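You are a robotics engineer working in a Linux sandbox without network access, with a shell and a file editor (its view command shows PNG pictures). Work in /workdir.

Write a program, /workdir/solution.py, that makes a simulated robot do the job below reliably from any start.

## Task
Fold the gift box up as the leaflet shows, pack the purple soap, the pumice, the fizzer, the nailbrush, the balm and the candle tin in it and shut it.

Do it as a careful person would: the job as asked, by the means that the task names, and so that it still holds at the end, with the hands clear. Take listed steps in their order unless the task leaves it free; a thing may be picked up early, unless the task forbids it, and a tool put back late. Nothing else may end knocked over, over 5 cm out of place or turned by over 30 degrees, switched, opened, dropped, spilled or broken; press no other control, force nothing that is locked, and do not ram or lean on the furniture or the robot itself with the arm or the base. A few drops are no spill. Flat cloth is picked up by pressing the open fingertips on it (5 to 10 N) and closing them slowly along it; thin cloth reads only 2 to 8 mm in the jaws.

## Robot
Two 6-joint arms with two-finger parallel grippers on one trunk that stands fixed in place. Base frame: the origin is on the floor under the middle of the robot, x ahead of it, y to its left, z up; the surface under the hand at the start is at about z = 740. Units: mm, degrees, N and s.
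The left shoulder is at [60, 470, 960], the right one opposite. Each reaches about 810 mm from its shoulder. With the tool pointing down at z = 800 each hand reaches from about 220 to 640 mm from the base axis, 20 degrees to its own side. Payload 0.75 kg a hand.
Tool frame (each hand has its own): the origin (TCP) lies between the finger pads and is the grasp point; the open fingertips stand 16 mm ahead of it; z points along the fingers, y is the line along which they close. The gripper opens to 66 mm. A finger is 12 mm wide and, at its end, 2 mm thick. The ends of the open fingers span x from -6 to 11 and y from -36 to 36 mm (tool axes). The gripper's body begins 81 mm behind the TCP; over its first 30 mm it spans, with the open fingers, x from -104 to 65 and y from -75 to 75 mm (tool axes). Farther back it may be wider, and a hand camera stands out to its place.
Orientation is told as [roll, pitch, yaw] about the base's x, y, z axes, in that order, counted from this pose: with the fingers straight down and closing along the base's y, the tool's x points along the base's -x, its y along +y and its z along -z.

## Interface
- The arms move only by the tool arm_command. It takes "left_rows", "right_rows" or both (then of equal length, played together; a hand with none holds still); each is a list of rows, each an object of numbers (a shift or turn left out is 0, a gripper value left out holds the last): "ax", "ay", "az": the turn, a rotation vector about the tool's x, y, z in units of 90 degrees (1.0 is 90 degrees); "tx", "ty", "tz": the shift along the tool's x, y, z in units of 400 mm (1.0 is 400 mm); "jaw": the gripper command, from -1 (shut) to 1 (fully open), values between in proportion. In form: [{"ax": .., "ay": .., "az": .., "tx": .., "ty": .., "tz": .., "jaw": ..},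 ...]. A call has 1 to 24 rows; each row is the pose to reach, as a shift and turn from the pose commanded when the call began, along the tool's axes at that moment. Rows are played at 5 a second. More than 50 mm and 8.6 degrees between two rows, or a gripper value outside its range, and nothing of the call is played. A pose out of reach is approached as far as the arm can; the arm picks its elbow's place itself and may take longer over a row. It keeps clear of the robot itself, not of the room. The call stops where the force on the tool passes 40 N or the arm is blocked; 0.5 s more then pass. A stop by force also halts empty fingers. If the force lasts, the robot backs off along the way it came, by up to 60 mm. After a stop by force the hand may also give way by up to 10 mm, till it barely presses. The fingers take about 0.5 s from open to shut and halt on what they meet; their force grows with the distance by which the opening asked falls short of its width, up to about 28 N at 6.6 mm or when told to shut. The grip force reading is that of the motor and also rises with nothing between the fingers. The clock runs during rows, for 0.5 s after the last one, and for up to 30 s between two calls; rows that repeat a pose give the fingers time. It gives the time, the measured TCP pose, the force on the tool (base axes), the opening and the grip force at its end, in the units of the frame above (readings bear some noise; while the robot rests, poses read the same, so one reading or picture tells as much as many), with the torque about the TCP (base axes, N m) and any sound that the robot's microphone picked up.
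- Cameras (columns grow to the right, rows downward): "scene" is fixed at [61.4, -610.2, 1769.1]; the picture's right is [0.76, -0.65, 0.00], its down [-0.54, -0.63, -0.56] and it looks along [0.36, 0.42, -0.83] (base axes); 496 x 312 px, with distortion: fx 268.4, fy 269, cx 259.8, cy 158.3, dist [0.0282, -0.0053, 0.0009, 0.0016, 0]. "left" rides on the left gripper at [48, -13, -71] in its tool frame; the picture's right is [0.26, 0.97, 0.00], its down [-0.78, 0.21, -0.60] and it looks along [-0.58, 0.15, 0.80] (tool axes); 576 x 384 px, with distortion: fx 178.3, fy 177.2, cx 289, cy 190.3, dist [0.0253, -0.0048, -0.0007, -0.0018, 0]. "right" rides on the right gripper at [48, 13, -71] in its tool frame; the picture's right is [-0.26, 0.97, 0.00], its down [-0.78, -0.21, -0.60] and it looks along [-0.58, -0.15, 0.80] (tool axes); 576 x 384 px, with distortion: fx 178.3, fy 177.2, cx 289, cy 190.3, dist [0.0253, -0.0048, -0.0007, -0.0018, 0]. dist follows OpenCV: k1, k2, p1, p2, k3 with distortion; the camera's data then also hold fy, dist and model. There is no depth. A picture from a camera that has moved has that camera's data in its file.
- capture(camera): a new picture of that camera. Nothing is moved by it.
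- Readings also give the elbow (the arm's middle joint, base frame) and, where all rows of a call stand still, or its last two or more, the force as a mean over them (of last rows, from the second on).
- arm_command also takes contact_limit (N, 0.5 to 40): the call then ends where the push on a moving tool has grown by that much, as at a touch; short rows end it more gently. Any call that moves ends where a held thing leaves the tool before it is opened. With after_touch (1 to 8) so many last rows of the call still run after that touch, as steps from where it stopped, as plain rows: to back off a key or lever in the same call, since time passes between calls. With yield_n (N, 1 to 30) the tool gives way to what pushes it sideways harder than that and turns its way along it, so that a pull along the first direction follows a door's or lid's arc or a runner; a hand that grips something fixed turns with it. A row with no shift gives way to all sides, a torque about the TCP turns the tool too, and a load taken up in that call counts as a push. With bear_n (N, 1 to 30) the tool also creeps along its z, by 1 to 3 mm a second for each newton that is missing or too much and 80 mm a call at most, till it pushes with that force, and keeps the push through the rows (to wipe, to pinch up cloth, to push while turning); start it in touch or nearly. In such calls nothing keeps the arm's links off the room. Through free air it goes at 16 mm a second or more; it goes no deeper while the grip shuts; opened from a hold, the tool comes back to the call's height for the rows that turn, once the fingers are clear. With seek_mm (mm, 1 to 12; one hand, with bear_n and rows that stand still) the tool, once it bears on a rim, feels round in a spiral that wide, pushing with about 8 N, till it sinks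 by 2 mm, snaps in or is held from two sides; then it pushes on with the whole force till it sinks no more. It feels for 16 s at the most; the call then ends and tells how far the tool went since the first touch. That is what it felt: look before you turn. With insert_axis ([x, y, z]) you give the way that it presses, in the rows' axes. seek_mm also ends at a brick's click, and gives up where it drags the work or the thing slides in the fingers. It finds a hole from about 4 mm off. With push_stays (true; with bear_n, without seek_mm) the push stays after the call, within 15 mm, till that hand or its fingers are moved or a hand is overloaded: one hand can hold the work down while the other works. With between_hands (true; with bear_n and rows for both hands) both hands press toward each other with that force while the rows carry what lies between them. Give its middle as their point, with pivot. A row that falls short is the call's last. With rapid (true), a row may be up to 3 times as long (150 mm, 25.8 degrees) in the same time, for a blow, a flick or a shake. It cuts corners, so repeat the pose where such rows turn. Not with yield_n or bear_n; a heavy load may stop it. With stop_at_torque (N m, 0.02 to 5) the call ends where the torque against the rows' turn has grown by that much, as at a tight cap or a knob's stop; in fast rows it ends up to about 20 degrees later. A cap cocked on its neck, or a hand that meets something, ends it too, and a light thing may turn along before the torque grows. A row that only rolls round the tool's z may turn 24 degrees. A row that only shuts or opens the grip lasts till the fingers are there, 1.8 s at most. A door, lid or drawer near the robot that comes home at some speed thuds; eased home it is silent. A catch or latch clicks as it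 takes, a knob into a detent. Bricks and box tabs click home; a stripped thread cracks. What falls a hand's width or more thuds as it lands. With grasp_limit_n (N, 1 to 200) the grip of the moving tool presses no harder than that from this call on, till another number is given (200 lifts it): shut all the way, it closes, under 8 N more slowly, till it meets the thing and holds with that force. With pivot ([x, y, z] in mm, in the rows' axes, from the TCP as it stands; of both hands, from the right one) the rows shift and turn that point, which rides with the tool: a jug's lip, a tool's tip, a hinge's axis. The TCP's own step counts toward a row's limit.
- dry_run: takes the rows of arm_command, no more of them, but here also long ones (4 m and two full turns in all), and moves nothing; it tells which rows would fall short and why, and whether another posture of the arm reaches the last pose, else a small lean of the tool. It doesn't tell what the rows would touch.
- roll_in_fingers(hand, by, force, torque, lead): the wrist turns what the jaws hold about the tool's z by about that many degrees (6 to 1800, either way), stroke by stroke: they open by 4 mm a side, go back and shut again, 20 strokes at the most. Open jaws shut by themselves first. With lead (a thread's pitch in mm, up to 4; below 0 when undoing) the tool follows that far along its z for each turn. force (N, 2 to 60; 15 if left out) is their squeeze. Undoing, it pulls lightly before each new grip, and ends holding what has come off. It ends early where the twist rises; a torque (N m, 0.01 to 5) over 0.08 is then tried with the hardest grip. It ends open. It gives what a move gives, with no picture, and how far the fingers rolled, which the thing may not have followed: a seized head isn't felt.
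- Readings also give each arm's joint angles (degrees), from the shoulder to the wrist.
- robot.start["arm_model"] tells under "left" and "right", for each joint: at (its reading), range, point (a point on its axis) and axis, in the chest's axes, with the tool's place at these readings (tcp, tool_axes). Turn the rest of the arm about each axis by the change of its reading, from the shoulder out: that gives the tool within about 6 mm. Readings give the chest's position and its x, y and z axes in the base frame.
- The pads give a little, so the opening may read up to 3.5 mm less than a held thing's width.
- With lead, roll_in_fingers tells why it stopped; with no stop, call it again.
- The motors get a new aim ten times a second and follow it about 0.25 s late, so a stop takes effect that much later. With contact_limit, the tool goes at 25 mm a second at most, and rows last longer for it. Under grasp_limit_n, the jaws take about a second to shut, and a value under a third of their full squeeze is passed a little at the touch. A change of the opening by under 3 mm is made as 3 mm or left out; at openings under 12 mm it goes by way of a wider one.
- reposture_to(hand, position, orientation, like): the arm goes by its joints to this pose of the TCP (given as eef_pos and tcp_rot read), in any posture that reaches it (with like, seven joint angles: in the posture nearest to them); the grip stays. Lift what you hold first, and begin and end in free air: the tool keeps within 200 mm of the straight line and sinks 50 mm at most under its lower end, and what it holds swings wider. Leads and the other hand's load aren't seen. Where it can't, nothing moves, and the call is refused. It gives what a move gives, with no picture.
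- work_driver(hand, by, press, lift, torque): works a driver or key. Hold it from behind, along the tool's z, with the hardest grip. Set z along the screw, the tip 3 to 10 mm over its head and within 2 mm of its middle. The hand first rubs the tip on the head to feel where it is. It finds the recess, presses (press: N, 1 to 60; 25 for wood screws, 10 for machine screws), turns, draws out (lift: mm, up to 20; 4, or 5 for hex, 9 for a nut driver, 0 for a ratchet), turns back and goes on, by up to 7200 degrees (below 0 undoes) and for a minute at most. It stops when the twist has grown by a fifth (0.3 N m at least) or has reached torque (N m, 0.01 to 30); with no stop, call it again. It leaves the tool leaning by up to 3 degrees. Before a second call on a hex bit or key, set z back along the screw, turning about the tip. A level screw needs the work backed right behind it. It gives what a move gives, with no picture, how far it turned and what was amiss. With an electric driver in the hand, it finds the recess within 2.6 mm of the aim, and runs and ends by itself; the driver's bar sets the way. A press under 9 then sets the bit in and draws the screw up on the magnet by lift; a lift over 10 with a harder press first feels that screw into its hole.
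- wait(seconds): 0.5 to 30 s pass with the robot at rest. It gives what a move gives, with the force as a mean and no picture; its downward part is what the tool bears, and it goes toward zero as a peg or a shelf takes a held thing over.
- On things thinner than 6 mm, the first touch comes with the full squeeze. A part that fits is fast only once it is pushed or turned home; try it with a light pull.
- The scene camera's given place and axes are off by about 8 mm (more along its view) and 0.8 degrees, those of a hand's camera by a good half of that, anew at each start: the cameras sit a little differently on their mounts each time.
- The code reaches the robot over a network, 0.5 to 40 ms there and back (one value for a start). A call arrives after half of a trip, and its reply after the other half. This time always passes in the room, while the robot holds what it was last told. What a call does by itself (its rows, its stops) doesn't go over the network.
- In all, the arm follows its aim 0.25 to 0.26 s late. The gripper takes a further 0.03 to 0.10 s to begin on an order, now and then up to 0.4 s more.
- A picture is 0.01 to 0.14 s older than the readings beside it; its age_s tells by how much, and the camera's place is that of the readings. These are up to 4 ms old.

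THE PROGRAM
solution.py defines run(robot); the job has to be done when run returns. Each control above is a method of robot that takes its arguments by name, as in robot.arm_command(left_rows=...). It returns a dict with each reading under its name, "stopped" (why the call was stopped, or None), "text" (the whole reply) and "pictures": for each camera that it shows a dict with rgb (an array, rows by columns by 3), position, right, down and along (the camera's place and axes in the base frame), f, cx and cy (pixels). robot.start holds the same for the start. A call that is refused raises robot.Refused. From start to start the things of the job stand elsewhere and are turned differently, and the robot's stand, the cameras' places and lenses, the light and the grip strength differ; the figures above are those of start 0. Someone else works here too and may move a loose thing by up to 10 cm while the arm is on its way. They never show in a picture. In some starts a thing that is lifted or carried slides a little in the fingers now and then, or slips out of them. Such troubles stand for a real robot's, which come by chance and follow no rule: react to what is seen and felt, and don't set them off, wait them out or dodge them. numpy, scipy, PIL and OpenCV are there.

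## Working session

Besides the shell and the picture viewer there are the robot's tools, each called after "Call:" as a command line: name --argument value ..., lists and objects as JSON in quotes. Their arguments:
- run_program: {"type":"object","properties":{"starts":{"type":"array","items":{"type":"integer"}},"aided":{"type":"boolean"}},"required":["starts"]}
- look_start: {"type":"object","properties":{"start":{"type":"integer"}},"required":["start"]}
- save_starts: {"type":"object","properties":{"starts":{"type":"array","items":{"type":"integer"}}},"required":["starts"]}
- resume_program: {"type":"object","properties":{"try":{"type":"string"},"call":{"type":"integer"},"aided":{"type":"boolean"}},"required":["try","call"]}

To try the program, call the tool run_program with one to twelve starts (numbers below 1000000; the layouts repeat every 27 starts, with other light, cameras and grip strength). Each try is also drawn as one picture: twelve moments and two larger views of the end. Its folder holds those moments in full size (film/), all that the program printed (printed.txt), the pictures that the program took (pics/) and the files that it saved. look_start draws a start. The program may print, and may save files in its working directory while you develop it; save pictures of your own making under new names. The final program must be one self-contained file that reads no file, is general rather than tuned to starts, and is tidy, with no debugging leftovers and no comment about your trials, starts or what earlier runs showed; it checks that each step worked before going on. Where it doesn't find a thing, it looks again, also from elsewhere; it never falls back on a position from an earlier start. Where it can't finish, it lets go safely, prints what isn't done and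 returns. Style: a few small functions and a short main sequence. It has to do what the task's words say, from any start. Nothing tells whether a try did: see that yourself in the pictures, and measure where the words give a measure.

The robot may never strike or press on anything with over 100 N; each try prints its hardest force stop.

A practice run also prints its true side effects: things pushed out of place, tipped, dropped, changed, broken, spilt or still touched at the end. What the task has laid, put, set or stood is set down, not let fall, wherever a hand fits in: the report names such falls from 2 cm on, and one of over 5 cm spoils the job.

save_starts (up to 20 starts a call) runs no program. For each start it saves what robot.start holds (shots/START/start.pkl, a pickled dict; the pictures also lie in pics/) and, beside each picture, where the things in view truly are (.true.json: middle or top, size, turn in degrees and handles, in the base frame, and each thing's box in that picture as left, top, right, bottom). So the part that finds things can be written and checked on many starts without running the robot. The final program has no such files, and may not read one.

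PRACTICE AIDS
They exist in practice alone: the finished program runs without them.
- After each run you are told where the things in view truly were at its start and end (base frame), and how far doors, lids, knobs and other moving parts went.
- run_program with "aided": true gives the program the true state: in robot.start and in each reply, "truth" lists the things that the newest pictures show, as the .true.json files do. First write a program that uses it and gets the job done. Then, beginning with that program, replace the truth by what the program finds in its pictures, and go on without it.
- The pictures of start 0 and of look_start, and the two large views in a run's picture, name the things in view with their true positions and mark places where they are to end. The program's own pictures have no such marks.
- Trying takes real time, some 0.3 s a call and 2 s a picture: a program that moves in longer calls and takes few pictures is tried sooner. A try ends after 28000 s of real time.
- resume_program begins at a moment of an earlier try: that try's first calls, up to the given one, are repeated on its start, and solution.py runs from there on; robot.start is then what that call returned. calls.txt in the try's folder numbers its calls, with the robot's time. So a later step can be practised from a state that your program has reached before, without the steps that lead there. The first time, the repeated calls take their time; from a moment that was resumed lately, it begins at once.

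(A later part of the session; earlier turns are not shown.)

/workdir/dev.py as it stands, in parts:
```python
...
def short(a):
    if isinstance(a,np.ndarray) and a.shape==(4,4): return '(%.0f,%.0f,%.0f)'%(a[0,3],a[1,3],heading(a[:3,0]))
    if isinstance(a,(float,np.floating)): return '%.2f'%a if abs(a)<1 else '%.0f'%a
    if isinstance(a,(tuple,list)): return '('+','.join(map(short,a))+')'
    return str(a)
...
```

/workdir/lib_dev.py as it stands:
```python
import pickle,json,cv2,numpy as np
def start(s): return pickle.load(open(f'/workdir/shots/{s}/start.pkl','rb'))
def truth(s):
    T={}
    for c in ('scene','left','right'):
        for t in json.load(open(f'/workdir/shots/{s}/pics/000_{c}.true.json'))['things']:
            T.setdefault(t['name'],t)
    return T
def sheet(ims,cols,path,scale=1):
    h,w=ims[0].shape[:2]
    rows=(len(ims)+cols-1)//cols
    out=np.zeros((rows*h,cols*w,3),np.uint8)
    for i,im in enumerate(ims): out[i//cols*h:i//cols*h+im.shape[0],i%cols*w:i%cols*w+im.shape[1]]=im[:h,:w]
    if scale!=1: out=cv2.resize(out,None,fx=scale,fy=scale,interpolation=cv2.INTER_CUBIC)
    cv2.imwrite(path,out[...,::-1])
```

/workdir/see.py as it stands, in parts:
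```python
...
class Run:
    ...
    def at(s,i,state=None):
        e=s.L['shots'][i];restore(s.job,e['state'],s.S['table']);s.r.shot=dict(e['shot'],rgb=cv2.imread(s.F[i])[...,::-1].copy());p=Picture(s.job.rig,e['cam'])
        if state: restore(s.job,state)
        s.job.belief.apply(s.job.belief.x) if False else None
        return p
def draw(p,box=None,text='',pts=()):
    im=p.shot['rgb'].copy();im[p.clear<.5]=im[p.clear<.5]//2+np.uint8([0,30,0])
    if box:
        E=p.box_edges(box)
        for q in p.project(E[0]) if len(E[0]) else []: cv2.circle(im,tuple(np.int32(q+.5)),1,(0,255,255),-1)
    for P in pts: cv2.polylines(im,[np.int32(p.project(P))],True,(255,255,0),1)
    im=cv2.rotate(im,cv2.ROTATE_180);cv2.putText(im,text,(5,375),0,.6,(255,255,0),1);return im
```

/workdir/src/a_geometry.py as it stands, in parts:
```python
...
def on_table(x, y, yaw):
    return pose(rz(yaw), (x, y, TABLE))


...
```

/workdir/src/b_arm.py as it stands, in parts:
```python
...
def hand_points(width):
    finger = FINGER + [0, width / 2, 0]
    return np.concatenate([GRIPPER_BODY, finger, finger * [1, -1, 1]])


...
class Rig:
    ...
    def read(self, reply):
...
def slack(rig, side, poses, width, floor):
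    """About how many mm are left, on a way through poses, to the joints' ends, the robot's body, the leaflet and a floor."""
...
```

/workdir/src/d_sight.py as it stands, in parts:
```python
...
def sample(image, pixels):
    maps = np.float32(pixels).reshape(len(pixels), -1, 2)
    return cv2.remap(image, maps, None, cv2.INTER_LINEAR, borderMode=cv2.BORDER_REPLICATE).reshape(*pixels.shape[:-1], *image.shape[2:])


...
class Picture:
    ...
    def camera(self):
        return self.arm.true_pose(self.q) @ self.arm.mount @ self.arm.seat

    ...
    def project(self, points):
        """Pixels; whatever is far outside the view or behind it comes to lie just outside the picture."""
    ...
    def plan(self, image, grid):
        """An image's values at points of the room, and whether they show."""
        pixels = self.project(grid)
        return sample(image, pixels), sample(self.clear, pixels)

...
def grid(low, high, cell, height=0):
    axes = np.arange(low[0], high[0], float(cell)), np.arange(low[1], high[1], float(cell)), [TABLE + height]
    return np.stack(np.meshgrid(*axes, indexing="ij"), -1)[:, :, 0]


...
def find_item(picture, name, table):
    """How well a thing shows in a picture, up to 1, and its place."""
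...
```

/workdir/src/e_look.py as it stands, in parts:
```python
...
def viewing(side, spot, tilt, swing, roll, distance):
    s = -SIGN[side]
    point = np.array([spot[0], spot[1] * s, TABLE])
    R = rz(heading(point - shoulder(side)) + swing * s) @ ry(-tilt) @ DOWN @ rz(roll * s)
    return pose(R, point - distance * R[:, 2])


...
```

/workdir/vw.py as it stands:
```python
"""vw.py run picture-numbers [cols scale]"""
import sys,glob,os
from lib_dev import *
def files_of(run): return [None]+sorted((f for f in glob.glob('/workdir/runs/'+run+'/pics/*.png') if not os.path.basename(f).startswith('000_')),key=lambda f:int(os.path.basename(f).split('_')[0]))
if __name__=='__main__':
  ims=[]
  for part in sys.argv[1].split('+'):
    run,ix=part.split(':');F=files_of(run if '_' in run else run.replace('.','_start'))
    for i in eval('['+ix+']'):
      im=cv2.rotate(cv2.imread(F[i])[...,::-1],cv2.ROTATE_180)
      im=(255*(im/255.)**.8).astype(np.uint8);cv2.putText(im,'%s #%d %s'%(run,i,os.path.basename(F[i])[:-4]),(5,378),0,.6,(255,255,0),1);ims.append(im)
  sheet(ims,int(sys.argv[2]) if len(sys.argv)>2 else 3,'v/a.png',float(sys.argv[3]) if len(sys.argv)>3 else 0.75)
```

View /workdir/runs/073_start72/film.png

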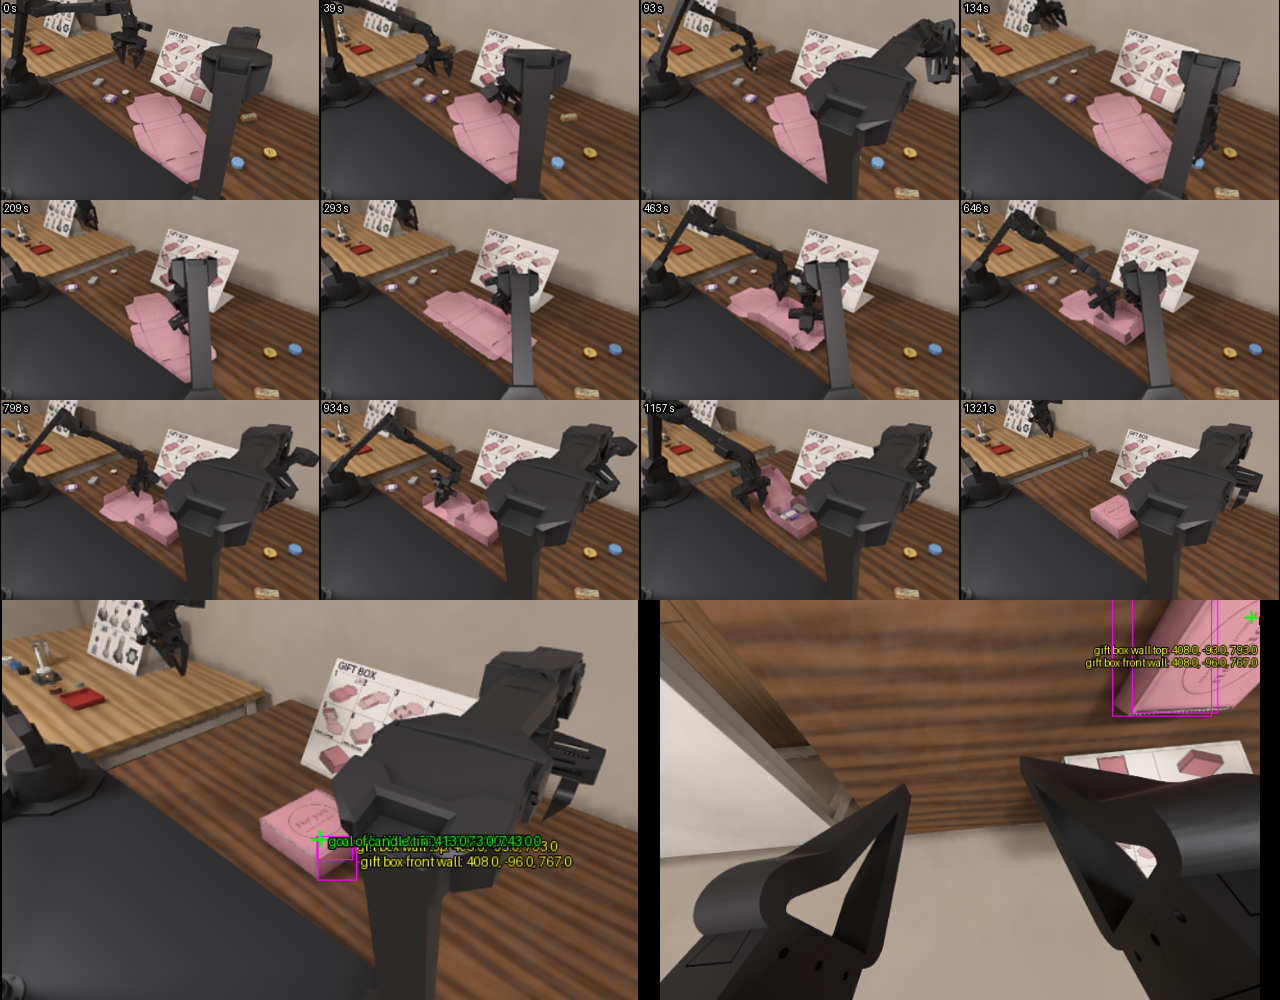

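```bash
cd /workdir; sed -n '/== fold in the front ear+/,$p' runs/073_start54/log.txt | cut -c1-175 | head -24; echo; sed -n '/== put aside pumice/,$p' runs/073_start76/log.txt | grep -v "^ *[0-9]* *[0-9]* fit" | cut -c1-150 | head -24; echo;  sed -n '/== put aside/,$p' runs/073_start75/log.txt | cut -c1-150 | head -9;  sed -n '/== put aside/,$p' runs/073_start80/log.txt | cut -c1-150 | head -9
```

```text
 295  517 == fold in the front ear+ | box (356,22,-1) inner=18 s+=86 be+=90 fe+=-13 s-=90 be-=89 fe-=-23
 295  517 right gap inf room 25 25
 297  522 fit check #56 l ok (85, 5) err(-2,2,-0) fe+=-13~2.4/-13
 301  526 fit check #57 r ok (67, 15) err(-3,3,-0) fe+=-13~0.8/-13
 306  544 ear front ear+ right 1 -13 w 2.0
 312  552 fit review #58 l ok (90, 2) err(-1,1,0)
 312  552 == fold in the front ear- | box (355,22,-2) inner=17 s+=86 be+=89 fe+=89 s-=86 be-=90 fe-=-24
 312  552 right gap 15 room 4 25
 314  556 fit check #60 l ok (86, 4) err(0,1,0) fe-=-24~3.2/-22
 318  560 fit check #61 r ok (49, 10) err(-0,2,0) fe-=-23~1.0/-22
 318  560 TROUBLE out of the right arm's reach
 325  567 fit review #62 l ok (86, 3) err(-1,2,0) fe-=-23~9.1/-22
 325  567 fit review #63 r ok (47, 4) err(0,2,0) fe-=-23~1.2/-22
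 325  567 == fold in the front ear- | box (356,23,-2) inner=17 s+=85 be+=90 fe+=89 s-=85 be-=89 fe-=-23
 325  567 right gap 15 room 4 25
 327  568 fit check #64 l ok (87, 3) err(1,1,0) fe-=-23~2.3/-22
 331  573 fit check #65 r ok (54, 5) err(-0,2,0) fe-=-24~1.0/-22
 331  573 TROUBLE out of the right arm's reach
 338  580 fit review #66 l ok (82, 7) err(-0,2,0) fe-=0~9.0/-22
 338  580 fit review #67 r ok (48, 3) err(1,2,0) fe-=-23~1.1/-22
 338  580 == fold in the front ear- | box (356,24,-2) inner=17 s+=85 be+=89 fe+=89 s-=85 be-=89 fe-=-23
 338  580 right gap 15 room 4 25
 340  582 fit check #68 l ok (86, 4) err(2,0,0) fe-=-23~2.3/-22
 344  586 fit check #69 r ok (54, 4) err(0,1,0) fe-=-23~1.0/-22

  61   70 == put aside pumice | box (481,-2,16) 
  61   70 no room no hand gets there
  61   70 TROUBLE no hand gets there
  97  108 spot pumice ok 0.67 (238,240,30) #38 true (659,154,66) z750 tilt0
  97  108 == put aside pumice | box (481,-2,16) 
  97  108 score ((76,left))
  99  111 spot pumice ok 0.45 (234,256,27) #39 true (659,154,66) z750 tilt0
 105  120 take pumice left (90,20,0) level -3.0 w 0.0
 105  120 TROUBLE the pumice is not held well
 142  160 spot pumice ok 0.67 (238,240,30) #56 true (659,154,66) z750 tilt0
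 142  160 == put aside pumice | box (481,-2,16) 
 142  160 score ((76,left))
 144  163 spot pumice ok 0.43 (236,257,30) #57 true (659,154,66) z750 tilt0
 150  172 take pumice left (90,20,0) level -3.5 w 0.0
 150  172 TROUBLE the pumice is not held well
 187  211 spot pumice ok 0.65 (239,241,30) #74 true (659,154,66) z750 tilt0
 187  211 == put aside pumice | box (481,-2,16) 
 187  211 score ((77,left))
 189  214 spot pumice ok 0.48 (234,257,30) #75 true (659,154,66) z750 tilt0
 195  224 take pumice left (90,20,0) level -1.7 w 0.0
 195  224 TROUBLE the pumice is not held well
 232  262 spot pumice ok 0.66 (239,241,30) #92 true (659,154,66) z750 tilt0
 232  262 == put aside pumice | box (481,-2,16) 
 232  262 score ((77,left))

  43   40 == put aside nailbrush | box (370,-7,-23) 
  43   40 score ((49,right))
  46   49 spot nailbrush ok 0.64 (721,-325,147) #21 true (730,-330,152) z751 tilt0
  47   51 TROUBLE out of the right arm's reach
  51   55 spot nailbrush ok 0.76 (723,-327,147) #22 true (730,-330,152) z751 tilt0
  51   55 == put aside nailbrush | box (370,-7,-23) 
  51   55 score ((45,right))
  55   66 spot nailbrush ok 0.75 (723,-328,153) #23 true (730,-330,152) z751 tilt0
  61   75 take nailbrush right (-90,-30,-9) level -2.3 w 29.0
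  43   40 == put aside pumice | box (423,-30,-172) 
  43   40 score ((46,left))
  45   45 spot pumice ok 0.87 (688,265,45) #21 true (683,271,43) z750 tilt0
  45   45 TROUBLE out of the left arm's reach
  48   48 spot pumice ok 0.87 (688,266,45) #22 true (683,271,43) z750 tilt0
  48   48 == put aside pumice | box (423,-30,-172) 
  48   48 score ((36,left))
  50   50 spot pumice ok 0.86 (687,265,39) #23 true (683,271,43) z750 tilt0
  56   60 take pumice left (76,-20,9) level 0.3 w 42.4
```

```bash
cd /workdir; sed -n '/== roll the front/,$p' runs/073_start71/log.txt | cut -c1-190 | head -75
```

```text
 353  599 == roll the front wall | box (358,-19,-180) inner=17 s+=87 be+=90 fe+=89 s-=86 be-=91 fe-=89
 353  599 no room the two hands find no room
 353  599 score ((26,left),(26,right))
 358  611 fit check #66 l ok (47, 5) err(3,1,-0) s+=86~1.2/86
 361  616 stand side+ left (0,0,1,22) level 0.0 w 2.0
 366  623 fit review #67 l ok (55, 6) err(4,1,-1) s+=89~1.4/90
 366  623 == roll the front wall | box (399,44,179) inner=18 s+=89 be+=90 fe+=90 s-=87 be-=91 fe-=89
 366  623 left gap 4 room 30 12
 366  623 roll left (-28,0,1,16) (1,38,20,1)
 366  623 left gap 15 room 27 11
 370  636 fit check #68 r ok (79, 2) err(2,3,-1) front=-0~1.7/0 rim=-0~0.1/0 inner=18~2.3/20
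 374  641 fit check #69 l ok (32, 0) err(1,1,-1) front=1~1.2/0 rim=-0~0.1/0 inner=18~1.9/20 be+=90~3.2/82
 377  646 slip left
 377  646 slip right
 379  650 stand inner left (-28,0,1,16) level -1.4 w 1.8
 384  664 peek lifted #70 (393,41,180) s+=89 be+=82 front=52 inner=63 rim=3 fe-=89 be-=89 | left p[ -30. -112.   78.] e[ 1.3 -4.1 -4.9] L[-2.3  2.9  2.2] w1.8
 387  668 peek let go #71 (393,41,180) s+=89 be+=82 front=25 inner=67 fe-=89 be-=89 | left p[ -31. -142.   61.] e[ 1.   1.1 -2.9] L[ 2.  -2.1  4.3] w66.0
 390  676 peek scooped #72 (393,41,179) be+=82 fe+=89 front=72 inner=66 rim=-3 fe-=89 be-=89 | left p[-30. -87.  63.] e[-0.6 -6.5 -3.9] L[-2.2  9.  -0.1] w66.0
 393  680 peek tuck 164 #73 (395,39,179) be+=82 fe+=89 front=40 inner=117 rim=-2 fe-=89 be-=89 | left p[ -31. -103.   40.] e[ -3.  -14.2 -11. ] L[1.2 5.7 4. ] w48.0
 395  682 peek tuck 190 #74 (395,39,179) be+=82 fe+=102 front=49 inner=122 fe-=106 be-=89 | left p[-30. -96.  38.] e[-2.8 -9.2 -4.8] L[ 0.1  5.2 -1.8] w46.2
 397  683 peek tuck 217 #75 (395,39,179) s+=92 be+=82 front=58 inner=121 fe-=153 be-=89 | left p[-31. -90.  37.] e[-3.2 -2.8  3.2] L[ 0.2  4.7 -8.2] w46.8
 399  684 peek tuck 243 #76 (395,39,179) s+=92 be+=82 front=62 inner=116 rim=4 fe-=157 be-=89 | left p[-31. -90.  30.] e[-3.4 -0.6  4.6] L[-0.   5.4 -7.9] w47.2
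 401  686 peek tuck 270 #77 (395,39,179) be+=82 fe+=91 front=67 inner=112 rim=4 fe-=159 be-=89 | left p[-31. -91.  26.] e[-3.2  1.1  6. ] L[-1.3  7.4 -8.6] w47.2
 403  688 peek squeezed #78 (395,39,179) be+=82 fe+=91 front=68 inner=112 rim=4 fe-=160 be-=89 | left p[-31. -91.  26.] e[-3.4  1.2  6.1] L[-0.7  7.  -8.4] w47.2
 409  702 fit lock_front #79 r BAD (36, 22) err(2,9,-1) front=90~1.3/77 rim=60~0.4/-2 inner=120~2.0/43 be+=90~3.2/82 s-=87~0.8/81 fe-=89~1.3/110
 411  703 fit lock_front #80 r BAD (23, 17) err(8,-2,6) front=90~1.3/80 rim=60~0.6/-2 inner=120~2.0/38 be+=90~3.2/82 s-=87~0.9/81 fe-=89~1.4/109
 413  705 peek on rim #81 (391,46,175) s+=89 be+=82 fe+=90 front=88 inner=23 rim=-4 fe-=109 s-=81 | right p[ 64. -71.  43.] e[ -1.4   6.6 -13.4] L[ -0.2  -2.3 -17.4] w0.0
 418  711 peek eased #82 (391,46,175) s+=88 be+=82 fe+=90 front=81 inner=33 fe-=114 s-=82 | right p[ 64. -71.  43.] e[ -1.4   6.5 -13.5] L[ -0.1  -2.  -16.9] w0.0
 422  721 peek on rim #83 (391,45,175) s+=34 be+=82 fe+=91 front=87 inner=24 rim=-3 fe-=109 s-=82 | right p[ 76. -52.   4.] e[ 10.8  21.5 -51.9] L[-1.5 -3.8 -1.4] w0.0
 427  727 peek eased #84 (391,45,175) s+=34 be+=82 fe+=91 front=81 inner=33 fe-=115 s-=82 | right p[ 76. -51.   4.] e[ 10.8  21.8 -52.4] L[-1.6 -4.3 -1.5] w0.0
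 431  733 peek on rim #85 (392,46,176) s+=32 be+=82 fe+=91 front=89 inner=23 rim=-5 fe-=109 s-=82 | right p[ 80. -63.   4.] e[ 13.9  20.5 -52.3] L[-2.3 -4.9 -3.5] w0.0
 436  738 peek eased #86 (392,46,176) s+=31 be+=82 fe+=91 front=82 inner=32 fe-=115 s-=83 | right p[ 80. -62.   4.] e[ 13.9  20.7 -52.5] L[-2.6 -5.7 -3.6] w0.0
 443  751 fit review #87 l BAD (46, 36) err(2,6,4) front=90~9.1/51 rim=60~9.0/2 inner=120~9.2/47 s+=90~2.3/54 be+=90~3.8/82 fe-=89~2.4/94
 443  751 fit review #88 r BAD (8, 27) err(2,6,4) front=90~9.1/51 rim=60~9.0/2 inner=120~9.2/47 s+=90~2.3/54 be+=90~3.8/82 fe-=89~2.4/94
 450  763 fit review #89 l BAD BAFFLED (27, 51) err(2,6,4) front=90~9.1/51 rim=60~9.0/2 inner=120~9.2/47 s+=90~2.3/54 be+=90~3.8/82
 451  763 fit review #90 r ok (88, 20) err(3,0,-0) front=26~9.1/51 rim=3~9.0/2 inner=62~9.2/47 s+=90~2.2/54 be+=90~3.8/82
 454  767 fit review #91 l ok (39, 8) err(3,0,-0) front=48~2.0/51 rim=31~8.2/2 inner=76~8.4/47 fe-=88~2.4/94
 455  767 fit review #92 r ok (82, 17) err(3,0,-0) front=26~1.8/51 rim=-0~7.6/2 inner=57~6.9/47 fe-=88~2.4/94
 455  767 == roll the front wall | box (396,37,175) front=26 inner=57 s+=90 be+=90 fe+=90 s-=85 be-=89 fe-=88
 455  767 left gap 12 room 30 17
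 455  767 roll left (-28,-12,1,22) (1,38,40,-1)
 455  767 left gap 9 room 23 30
 457  772 fit check #93 r BAD (78, 39) err(3,0,-0) front=26~2.7/51? rim=-0~7.6/2 inner=57~6.9/47 s+=90~2.3/54 be+=90~3.8/82 fe-=88~2.5/94
 461  777 fit check #94 l BAD (54, 36) err(4,0,-0) front=26~3.4/51? rim=-0~7.6/1 inner=57~7.0/47 s+=90~2.3/54 be+=90~3.9/82 fe-=88~2.5/94
 465  784 peek scooped #95 (392,35,175) be+=82 front=81 inner=54 rim=-4 fe-=94 be-=88 s-=83 | left p[-32. -83.  69.] e[ 0.4 -2.5  0.7] L[-2.6  7.4 -2.7] w66.0
 468  787 peek tuck 164 #96 (394,31,173) be+=82 front=42 inner=113 rim=-6 fe-=94 be-=88 s-=83 | left p[ -31. -106.   47.] e[ -4.4 -15.   -5.8] L[-1.3  7.2 -1.3] w49.6
 470  789 peek tuck 190 #97 (394,31,173) be+=82 front=49 inner=119 rim=-2 fe-=95 be-=88 s-=83 | left p[ -31. -100.   43.] e[ -4.4 -10.1  -0.6] L[-2.9  7.  -5.3] w48.4
 472  790 peek tuck 217 #98 (394,31,173) be+=82 front=60 inner=121 rim=-2 fe-=129 be-=88 s-=90 | left p[-31. -91.  41.] e[-4.3 -0.9  6.6] L[-0.9  5.  -8.7] w47.2
 474  791 peek tuck 243 #99 (394,31,173) be+=82 front=63 inner=117 rim=2 fe-=144 be-=88 s-=92 | left p[-31. -89.  37.] e[-4.4  2.9 10.3] L[ -1.2   5.7 -11.7] w49.2
 476  793 peek tuck 270 #100 (394,31,173) be+=82 front=66 inner=114 rim=3 fe-=145 be-=88 s-=92 | left p[-31. -91.  32.] e[-4.3  4.  10.7] L[  0.1   5.7 -11.1] w48.8
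 478  795 peek squeezed #101 (394,31,173) be+=82 front=67 inner=114 rim=3 fe-=145 be-=88 s-=92 | left p[-31. -91.  32.] e[-4.3  4.2 10.7] L[  0.2   5.6 -10.8] w48.6
 484  808 fit lock_front #102 r BAD BAFFLED (13, 66) err(2,6,2) front=90~3.4/60 rim=60~7.7/4 inner=120~7.0/115 s+=90~2.4/58 be+=90~3.9/82 fe+=90~2.4/121 s-=85~1.3/90 fe-=88~2.5/133
 486  809 fit lock_front #103 r BAD (2, 22) err(2,6,2) front=90~3.4/60 rim=60~7.7/4 inner=120~7.0/115 s+=90~2.4/58 be+=90~3.9/82 fe+=90~2.4/121 s-=85~1.3/90 fe-=88~2.6/133
 488  812 peek on rim #104 (394,30,174) s+=58 be+=82 fe+=120 front=59 inner=116 rim=4 fe-=127 s-=90 | right p[ 63. -88.  54.] e[-0.4  2.8 -2.3] L[ -1.5  -4.9 -23.6] w0.0
 493  823 peek eased #105 (394,31,174) s+=58 be+=82 fe+=119 front=58 inner=116 rim=5 fe-=134 s-=91 | right p[ 63. -88.  54.] e[-0.3  2.5 -2.4] L[ -1.2  -4.  -23. ] w0.0
 497  829 peek on rim #106 (395,30,174) s+=59 be+=82 fe+=120 front=58 inner=115 rim=5 fe-=133 s-=91 | right p[ 64. -84.  54.] e[-1.1  2.4 -1.9] L[ -0.9  -3.3 -23. ] w0.0
 502  834 peek eased #107 (395,31,174) s+=59 be+=82 fe+=120 front=58 inner=115 rim=5 fe-=134 s-=91 | right p[ 64. -83.  54.] e[-1.1  2.5 -2.1] L[ -0.8  -3.  -22.8] w0.0
 506  840 peek on rim #108 (395,31,174) s+=59 be+=82 fe+=120 front=58 inner=115 rim=5 fe-=133 s-=91 | right p[ 65. -92.  54.] e[ 0.1  3.3 -2.4] L[ -2.6  -7.7 -24.9] w0.0
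 511  845 peek eased #109 (395,31,174) s+=59 be+=82 fe+=120 front=58 inner=115 rim=5 fe-=133 s-=91 | right p[ 65. -92.  54.] e[-0.   2.9 -2.4] L[ -1.7  -5.3 -23.9] w0.0
 518  853 fit review #110 l BAD (65, 41) err(-16,37,-16) front=90~9.6/51 rim=60~11.8/1 inner=120~11.4/67 s+=90~3.1/59 be+=90~4.4/82 fe-=88~3.2/95
 518  853 fit review #111 r BAD BAFFLED (21, 59) err(-16,37,-16) front=90~9.6/51 rim=60~11.8/1 inner=120~11.4/67 s+=90~3.1/59 be+=90~4.4/82 fe-=88~3.2/95
 523  864 fit review #112 l BAD (47, 25) err(-16,37,-16) front=90~9.6/51 rim=60~11.8/1 inner=120~11.4/67 s+=90~3.1/59 be+=90~4.4/82 fe-=88~3.2/95
 524  864 fit review #113 r BAD (64, 41) err(-16,37,-16) front=90~9.6/51 rim=60~11.8/1 inner=120~11.4/67 s+=90~3.1/59 be+=90~4.4/82 fe-=88~3.2/95
 527  868 fit review #114 l ok (46, 11) err(1,13,-0) front=91~8.9/51 rim=60~11.8/1 inner=120~11.4/67 be+=90~4.4/82 fe-=88~3.2/95
 528  868 fit review #115 r ok (91, 18) err(1,7,-0) front=24~8.6/51 rim=9~9.5/1 inner=69~8.8/67 be+=90~4.1/82 fe-=88~3.2/95
 531  872 fit review #116 l BAD (0, 1) err(1,7,-0) front=24~8.6/51 rim=9~9.5/1 inner=69~8.8/67 be+=90~4.1/82
 532  872 fit review #117 r ok (33, 1) err(2,5,-0) front=23~8.6/51 rim=10~9.5/1 inner=69~8.8/67 be+=90~4.1/82
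 535  878 fit review #118 l ok (40, 18) err(1,5,-0) front=54~1.7/51 rim=30~9.5/1 inner=75~8.7/67 be+=90~4.1/82 fe-=88~3.2/95
 535  878 == roll the front wall | box (413,5,-169) front=54 rim=30 inner=75 s+=89 be+=90 fe+=90 s-=83 be-=89 fe-=88
 535  878 left gap 25 room 30 19
 535  878 roll left (-28,-12,1,22) (1,38,20,-1)
 535  878 left gap 23 room 23 11
 538  886 fit check #119 r BAD BAFFLED (62, 71) err(1,5,-0) front=54~2.6/51? rim=30~9.5/1 inner=75~8.8/67 s+=89~3.1/59 be+=90~4.2/82 fe-=88~3.3/95
 538  886 TROUBLE the box does not lie as it did
 542  889 fit review #120 l ok (48, 19) err(-1,1,0) front=49~3.8/51 rim=29~12.5/1 inner=74~12.3/67 s+=89~3.7/59 be+=90~4.6/82 fe-=88~3.8/95
```

```bash
cd /workdir; for n in 72 75 80 63 67 55 56 71; do echo "--- $n"; grep -h " roll \(left\|right\)\|peek \(let go\|scooped\|tuck 164\|tuck 217\|squeezed\)" runs/073_start$n/log.txt | head -6 | sed -E 's/ (s[+-]|be[+-]|fe[+-])=(8[5-9]|9[0-3])//g; s/^ *[0-9]+ +[0-9]+ (peek )?//' | cut -c1-150; done
```

```text
--- 72
roll right (28,0,-1,17) (-1,38,-20,1)
let go #67 (399,-40,1) front=26 inner=63 | right p[  21. -142.   62.] e[-0.3  1.   0.4] L[-0.  -0.3  0. ] w65.9
scooped #68 (399,-40,1) front=85 inner=63 | right p[ 22. -78.  68.] e[0.5 1.3 1.3] L[-0.6  3.4  0.1] w65.9
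tuck 164 #69 (399,-39,1) front=82 rim=4 inner=83 | right p[ 18. -85.  50.] e[-3.2  2.  -1.5] L[ 1.2  2.1 -2.2] w44.8
tuck 217 #71 (399,-39,1) front=90 rim=8 inner=121 | right p[ 19. -80.  36.] e[-2.   5.6  2.6] L[-0.8  0.7 -3.8] w27.7
squeezed #74 (399,-39,2) front=91 rim=55 inner=124 | right p[ 19. -88.  27.] e[-0.4  2.7  7.7] L[  5.9  10.4 -13.2] w8.6
--- 75
roll right (28,0,-1,15) (-1,38,-20,1)
let go #73 (399,-44,0) front=25 inner=61 | right p[  25. -141.   65.] e[ 0.3 -0.2  0.3] L[-0.1 -0.   0.1] w65.8
scooped #74 (399,-44,0) front=89 inner=61 | right p[ 22. -75.  68.] e[-2.7  2.1  0.5] L[-0.5  3.  -0.5] w66.1
tuck 164 #75 (399,-44,0) rim=4 front=81 inner=79 | right p[ 20. -82.  51.] e[-4.2  1.1 -1.5] L[-0.1  0.8 -3. ] w45.1
tuck 217 #77 (399,-44,0) rim=8 front=90 inner=118 | right p[ 21. -77.  36.] e[-3.2  5.1  2.1] L[ 0.4  1.7 -4.4] w28.3
squeezed #80 (399,-43,1) rim=53 front=91 inner=123 | right p[ 21. -86.  27.] e[-1.7  2.5  6.8] L[  6.1  10.6 -12.7] w9.4
--- 80
roll left (-28,0,1,15) (1,38,20,1)
let go #69 (390,45,-179) front=26 inner=58 be+=81 | left p[ -38. -137.   65.] e[-0.   1.5 -1.1] L[ 2.2 -2.1  2.7] w65.6
scooped #70 (390,45,-179) front=90 inner=58 be+=81 | left p[-35. -72.  70.] e[1.6 2.9 0.9] L[1.1 2.2 0.5] w66.0
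tuck 164 #71 (390,44,-179) front=83 rim=4 inner=78 be+=81 | left p[-33. -80.  52.] e[ 3.4  1.3 -2. ] L[ 0.4  0.7 -1.7] w44.8
tuck 217 #73 (391,44,-179) front=90 rim=8 inner=119 be+=81 | left p[-34. -76.  37.] e[1.5 4.8 1.3] L[ 2.1 -0.1 -2. ] w28.0
squeezed #76 (391,44,-179) front=91 rim=53 inner=123 be+=81 | left p[-35. -84.  26.] e[0.8 1.4 4.4] L[-3.9  9.3 -9.6] w10.0
--- 63
roll left (-28,0,1,15) (1,38,20,1)
let go #68 (396,45,-179) front=26 inner=64 be+=80 | left p[ -29. -133.   64.] e[ 1.8  1.6 -0.3] L[-0.1 -0.7  0.5] w65.8
scooped #69 (396,45,-179) front=88 inner=64 be+=80 | left p[-26. -69.  69.] e[2.7 1.5 1.7] L[-0.5  4.2 -2.1] w66.0
tuck 164 #70 (396,45,-179) front=82 rim=4 inner=81 be+=80 | left p[-26. -75.  50.] e[ 3.   1.8 -1.8] L[ 1.   0.1 -1.2] w44.4
tuck 217 #72 (396,45,-179) front=90 rim=9 inner=119 be+=80 | left p[-26. -71.  36.] e[2.4 4.9 2.2] L[ 0.8  1.  -3.9] w28.7
squeezed #75 (396,45,-180) front=91 rim=56 inner=123 be+=80 | left p[-27. -81.  26.] e[0.4 0.1 5.5] L[ -5.1  10.6 -11.4] w8.4
--- 67
roll right (28,0,-1,17) (-1,38,-20,1)
let go #76 (394,-40,0) be-=82 inner=64 front=26 | right p[  28. -145.   62.] e[0.6 0.2 0.2] L[-0.8 -0.6  0.4] w66.1
scooped #77 (394,-40,0) be-=82 inner=64 front=87 | right p[ 27. -80.  67.] e[0.3 2.1 0.1] L[-2.2  1.8  2.2] w66.1
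tuck 164 #78 (394,-39,0) be-=82 inner=82 rim=4 front=82 | right p[ 24. -87.  49.] e[-2.9  1.5 -2.5] L[-1.4 -0.1 -0.3] w45.2
tuck 217 #80 (394,-39,0) be-=82 inner=119 rim=8 front=89 | right p[ 24. -83.  35.] e[-2.6  5.2  1.9] L[ 0.   1.7 -3.7] w30.4
squeezed #83 (394,-39,1) be-=82 inner=123 rim=56 front=91 | right p[ 25. -92.  25.] e[-0.1  2.   5.1] L[ 3.8  9.  -9.8] w8.4
--- 55
roll right (28,0,-1,16) (-1,38,-20,1)
let go #68 (397,-37,1) front=26 inner=66 | right p[  22. -146.   62.] e[-0.4  0.7 -1. ] L[-0.8 -0.9  1.6] w65.9
scooped #69 (397,-36,1) front=84 inner=66 | right p[ 23. -82.  69.] e[-0.7  1.8  1. ] L[-0.4  3.3  0. ] w65.9
tuck 164 #70 (397,-36,1) front=78 rim=4 inner=83 | right p[ 21. -89.  51.] e[-3.   0.8 -1.6] L[-0.3  1.2 -2.5] w45.2
tuck 217 #72 (397,-36,1) front=90 rim=8 inner=119 | right p[ 22. -83.  37.] e[-1.3  6.   2.8] L[-2.6 -0.8 -2.9] w28.1
squeezed #75 (397,-36,1) front=91 rim=50 inner=125 | right p[ 23. -91.  28.] e[-0.2  3.2  7.4] L[  4.6   9.5 -11.8] w9.9
--- 56
roll right (28,0,-1,15) (-1,38,-20,1)
let go #65 (394,-45,0) inner=60 front=26 be-=80 | right p[  32. -138.   66.] e[0.4 0.9 1. ] L[ 0.2 -0.1 -0.8] w65.5
scooped #66 (394,-44,0) inner=60 front=86 be-=80 | right p[ 28. -75.  68.] e[-3.3  1.3 -0.3] L[ 0.9  4.5 -0.9] w65.8
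tuck 164 #67 (394,-44,0) inner=79 rim=4 front=82 be-=80 | right p[ 28. -80.  52.] e[-3.5  1.8 -0.9] L[ 2.   2.8 -3.5] w44.5
tuck 217 #69 (394,-44,0) inner=117 rim=9 front=90 be-=80 | right p[ 29. -76.  37.] e[-2.2  5.5  2.4] L[-0.9  0.8 -3.9] w28.9
squeezed #72 (395,-43,0) inner=123 rim=54 front=91 be-=80 | right p[ 30. -85.  28.] e[-0.7  2.3  7.2] L[  6.1  11.  -13.4] w9.4
--- 71
roll left (-28,0,1,16) (1,38,20,1)
let go #71 (393,41,180) be+=82 front=25 inner=67 | left p[ -31. -142.   61.] e[ 1.   1.1 -2.9] L[ 2.  -2.1  4.3] w66.0
scooped #72 (393,41,179) be+=82 front=72 inner=66 rim=-3 | left p[-30. -87.  63.] e[-0.6 -6.5 -3.9] L[-2.2  9.  -0.1] w66.0
tuck 164 #73 (395,39,179) be+=82 front=40 inner=117 rim=-2 | left p[ -31. -103.   40.] e[ -3.  -14.2 -11. ] L[1.2 5.7 4. ] w48.0
tuck 217 #75 (395,39,179) be+=82 front=58 inner=121 fe-=153 | left p[-31. -90.  37.] e[-3.2 -2.8  3.2] L[ 0.2  4.7 -8.2] w46.8
squeezed #78 (395,39,179) be+=82 front=68 inner=112 rim=4 fe-=160 | left p[-31. -91.  26.] e[-3.4  1.2  6.1] L[-0.7  7.  -8.4] w47.2
```

```bash
cd /workdir; python3 vw.py 073.71:71,72,73+073.80:$(grep "peek let go" runs/073_start80/log.txt | sed -E 's/.*#([0-9]+).*/\1/' | head -1 | awk '{print $1","$1+1","$1+2}') 3 0.75
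```

```text
(no output)
```

View /workdir/v/a.png

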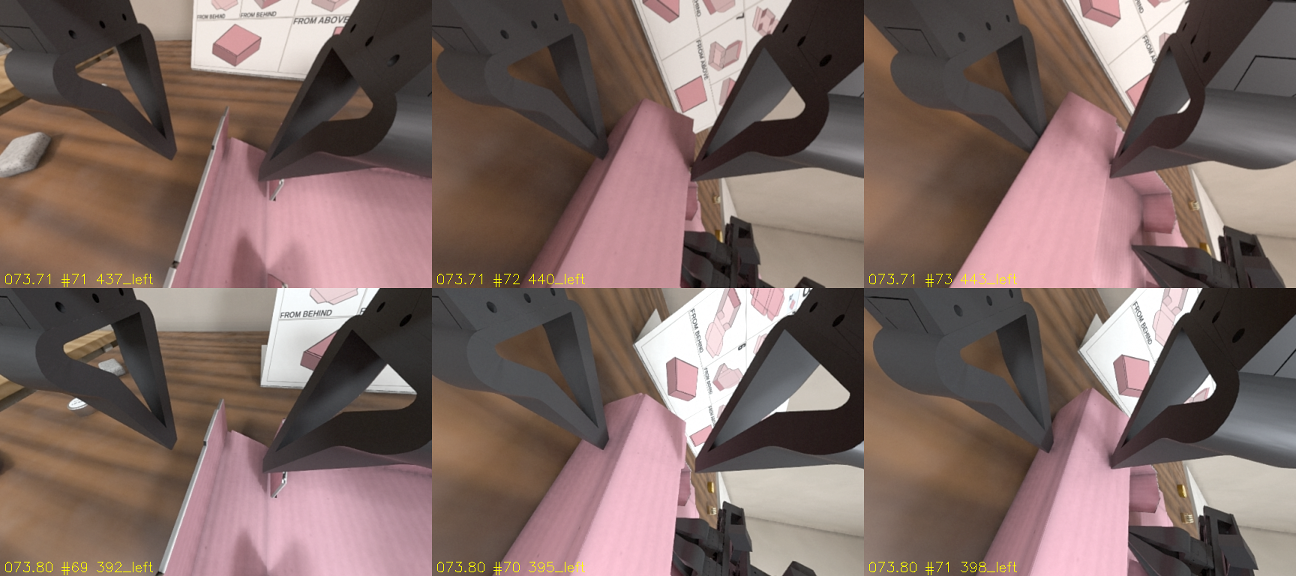

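```bash
cd /workdir; grep "spot pumice" runs/073_start76/log.txt | head -2; cat > /tmp/t4.py <<'E'
exec(open('/workdir/see.py').read())
R=Run('073.76');ims=[]
for i in list(range(5,21))+list(range(22,39)):
    p=R.at(i);c=np.array([659,154,761.])
    if not hasattr(p.arm,'card_hue'): p=R.at(i,R.S['marks'][min(R.S['marks'])][1])
    px=p.project(c[None])[0];eye=p.camera()[:3,3]
    if p.arm.side=='left' and 0<px[0]<576 and 0<px[1]<384:
        s,P=find_item(p,'pumice',R.job.rig.table);print(i,px,'clear %.1f'%sample(p.clear,px[None])[0],'slant %.2f'%(np.linalg.norm(c-eye)/(eye-c)[2]),'%.2f'%s,short(P))
        if i>21 and sample(p.clear,px[None])[0]>.5: ims.append(draw(p,None,str(i),[tf(on_table(659,154,66),ITEMS['pumice'].outline)+[0,0,21]]))
sheet(ims[:3],3,'/workdir/v/a.png',0.75)
print([j['range'] for j in start(0)['arm_model']['left']['joints']] if 'joints' in start(0)['arm_model']['left'] else start(0)['arm_model']['left'].keys())
E
python3 /tmp/t4.py
```

```text
  43   40 spot pumice ok 0.73 (659,155,60) #20 true (659,154,66) z750 tilt0
  97  108 spot pumice ok 0.67 (238,240,30) #38 true (659,154,66) z750 tilt0
5 [219.5 252.9] clear 1.0 slant 2.04 0.33 (379,429,135)
7 [125.4 184.6] clear 0.0 slant 1.64 0.30 (366,441,135)
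9 [216.3 136.3] clear 0.0 slant 1.54 0.63 (633,177,51)
11 [401.4 192.3] clear 0.0 slant 1.48 0.62 (238,256,30)
13 [313.  281.3] clear 1.0 slant 2.29 0.07 (160,223,90)
17 [255.9 197.6] clear 1.0 slant 2.36 0.13 (183,-651,3)
22 [469.3 210.6] clear 1.0 slant 1.71 0.41 (614,483,45)
23 [312.6 278.9] clear 1.0 slant 2.27 0.07 (160,215,90)
25 [212.2 263. ] clear 1.0 slant 2.08 0.32 (366,438,117)
27 [125.9 184.1] clear 0.0 slant 1.64 0.37 (610,486,24)
29 [216.7 134.2] clear 0.0 slant 1.53 0.42 (657,155,57)
31 [400.8 192.4] clear 0.0 slant 1.49 0.67 (238,240,30)
35 [255.9 196.7] clear 1.0 slant 2.36 0.08 (557,105,117)
dict_keys(['at', 'range', 'point', 'axis', 'slides', 'tcp', 'tool_axes'])
```

View /workdir/v/a.png

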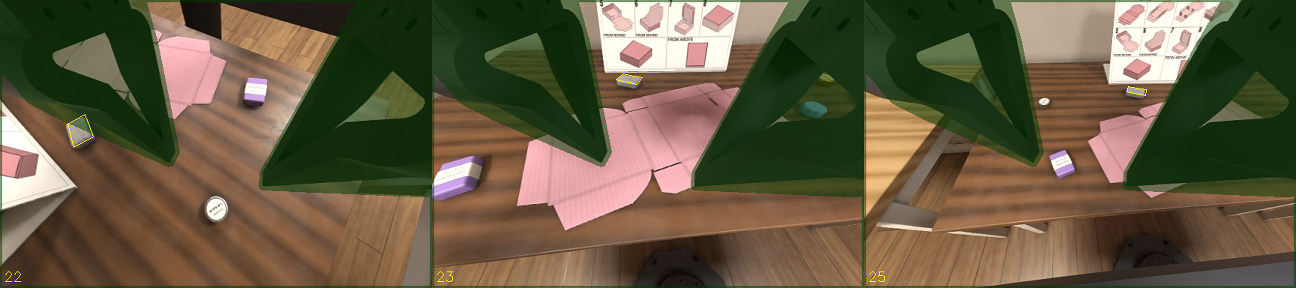

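```bash
cd /workdir; cat > /tmp/t5.py <<'E'
exec(open('/workdir/see.py').read())
print(start(0)['arm_model']['left']['range'])
R=Run('073.76');p=R.at(5);rig=R.job.rig;rig.table=None
for a in rig.arms.values(): a.offset=np.zeros(6);a.mount=np.eye(4)
G=grid((230,-600),(770,601),10,21)
def cover(view):
    p.q=ik('left',viewing('left',*view));eye=p.camera()[:3,3]
    c=p.plan(p.pink,G)[1]*(np.linalg.norm(G-eye,axis=2)<1.7*(eye-G)[...,2])
    c=cv2.erode(np.float32(c>.9),cv2.getStructuringElement(cv2.MORPH_ELLIPSE,(8,8)))
    return c+c[:,::-1]
def show(c):
    for i in range(len(c)-1,-1,-3): print('%3d'%G[i,0,0],''.join('.123456789'[min(9,int(v))] for v in c[i,:59:-1]))
W=sum(cover(v) for v in WIDE_VIEWS);L=sum(cover(v) for v in LOW_VIEWS)
print('y 600 -> 0; all views');show(W+L)
want=(G[...,0]<735)&(abs(G[...,1])<560)&(G[...,0]>235)&((G[...,0]<690)|(abs(G[...,1])>240))
res=[]
for x in (400,500,560,620):
  for y in (200,280,360,440,520):
    for tilt in (0,15,25,35):
      for roll in range(-180,180,30):
        v=((x,y),tilt,0,roll,230);T=viewing('left',*v)
        if slack(rig,'left',[T],66,100)<8 or tf(T,hand_points(66))[:,0].max()>590 and y<400: continue
        res.append((v,cover(v)))
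cur=W+L
for k in range(2):
    v,c=max(res,key=lambda r:(want*(np.minimum(cur+r[1],1)+0.3*np.minimum(cur+r[1],2))).sum());cur=cur+c;print(v,(want&(cur==0)).sum(),(want&(cur==1)).sum())
show(cur)
E
python3 /tmp/t5.py
```

```text
[[-175.0, 175.0], [-104.0, 70.0], [0.0, 0.0], [2.0, 178.0], [-175.0, 175.0], [-105.0, 126.0], [-175.0, 175.0]]
y 600 -> 0; all views
760 ............111111111111121111...............................
730 ............1111111111111221111..............................
700 .....1111111122222222222223332222222221......................
670 .....111222222222222222233322222222222.......................
640 .....112222222222222223333222222222221.......................
610 ....1111122222222222222332222222222221.......................
580 ..........222222222222222222222222222111111111...............
550 ..........1111111222221.2222222222222111111111111111.1111111.
520 ..........111222222222111222222221111.11111111111111212222224
490 ..........1111222222221111222222222222....1111111.12233333366
460 1111111111111112222222222223333333333223333443333444444333666
430 1111111111111111222222222222333333333322233344334444444446666
400 1111111111111111222222222211122222333333333344555555443345544
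370 111111111111....111111111112223322222222333345554333222234444
340 111............111111111112222233322211..11133332211222234444
310 1111111111111111111111112211111122222211123333222.......12332
280 1111111111111111111111111.1111111222221113332222221.......122
250 11111111111111111111111111111..112222221333222222222232222234
((620, 200), 25, 0, 150, 230) 377 1756
((560, 520), 0, 0, -90, 230) 155 1288
760 111111......111111111111121111.......................1111....
730 1111111.....1111111111111221111......................11111...
700 .11112221111122222222222223332222222221........1111111111111.
670 ....1222332222222222222233322222222222..111111111111111111122
640 .....22333322222222222333322222222333211111111111111111111222
610 ....122223332222222222233222333333333211111111111111111112222
580 111111111133322222222333333333332333322222222211111......111.
550 11111111112222111333221.2222222222223222222222211111.1111111.
520 1111111111222332222222111222222221112122222222211111212222224
490 1111111111222233222222111122222222223311112222211.12233333366
460 1111222222222223332222222223333333334334444554444444444333666
430 1111111222222222333222222222333333344433344455445554444446666
400 1111111222222222333322222211122222444444444455666666543345544
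370 1111111222221111222221111112223323333333444456665444333234444
340 111...1111111112222222111122222344333221122244443322333344444
310 111111222222222222222221221111123333332223444433311111..12332
280 1111112222222222222222211.1111222333332224443333331.......122
250 11111122222222222222211111111.1223333332444333322222232222234
```

```bash
cd /workdir; python3 - <<'E'
s=open('/tmp/t5.py').read()
s=s.replace("print('y 600 -> 0; all views');show(W+L)","").replace("for x in (400,500,560,620)","for x in (300,350,400,450,500,560,620)").replace("range(-180,180,30)","range(-165,180,15)")
s=s[:s.index("cur=W+L")]+'''
base=W+L*(abs(G[...,1])<250);wt=want*(1+2*(abs(abs(G[...,1])-495)<25)*(G[...,0]<630)*(G[...,0]>270))
C=np.array([r[1][want] for r in res]);b=base[want];w=wt[want];best=(0,)
f=lambda c:(w*(np.minimum(c,1)+0.15*np.minimum(c,2))).sum(-1)
for i in np.argsort(-f(b+C))[:150]:
    s=f(b+C[i]+C);j=s.argmax();best=max(best,(s[j],i,j))
cur=base+res[best[1]][1]+res[best[2]][1];print(res[best[1]][0],res[best[2]][0],(want&(cur==0)).sum());show(cur)
'''
exec(s)
E
```

```text
[[-175.0, 175.0], [-104.0, 70.0], [0.0, 0.0], [2.0, 178.0], [-175.0, 175.0], [-105.0, 126.0], [-175.0, 175.0]]
((620, 200), 25, 0, 165, 230) ((350, 520), 0, 0, 120, 230) 156
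760 ............111111111111121111...............................
730 ............1111111111111221111..............................
700 .....1111111122222222222223332222222221....................12
670 .....111222223322222222233322222222222.1111111111111111112222
640 .....11223333333333333444433333333333211111111111111111122222
610 ....122223333334444444454333333333333211111111111111111222222
580 .....11111333333333333222222222222233222222222111111111222222
550 .....111112222222333221.2222222222233222222222111111.22333332
520 ....111111222333333222111222222221122122222211111111212333334
490 ....111111222233322222111122222222333311112211111.12233333366
460 1111222222222223222222222223333344444334444543333444444333666
430 2222222222222221222222222222333444334433344454334444444446666
400 2222222222222222222222222211133222335444444455555555443345544
370 2222222222221111222222222223323333334333444456654333222234444
340 2221111111111112222222222332222333334221122244442211222234444
310 2222222222222222222222233322222233334322234444333.......12332
280 222222222222112222222233322222222333432224443333331.......122
250 2222222211111111111233333333322223333332444333332222232222234
```

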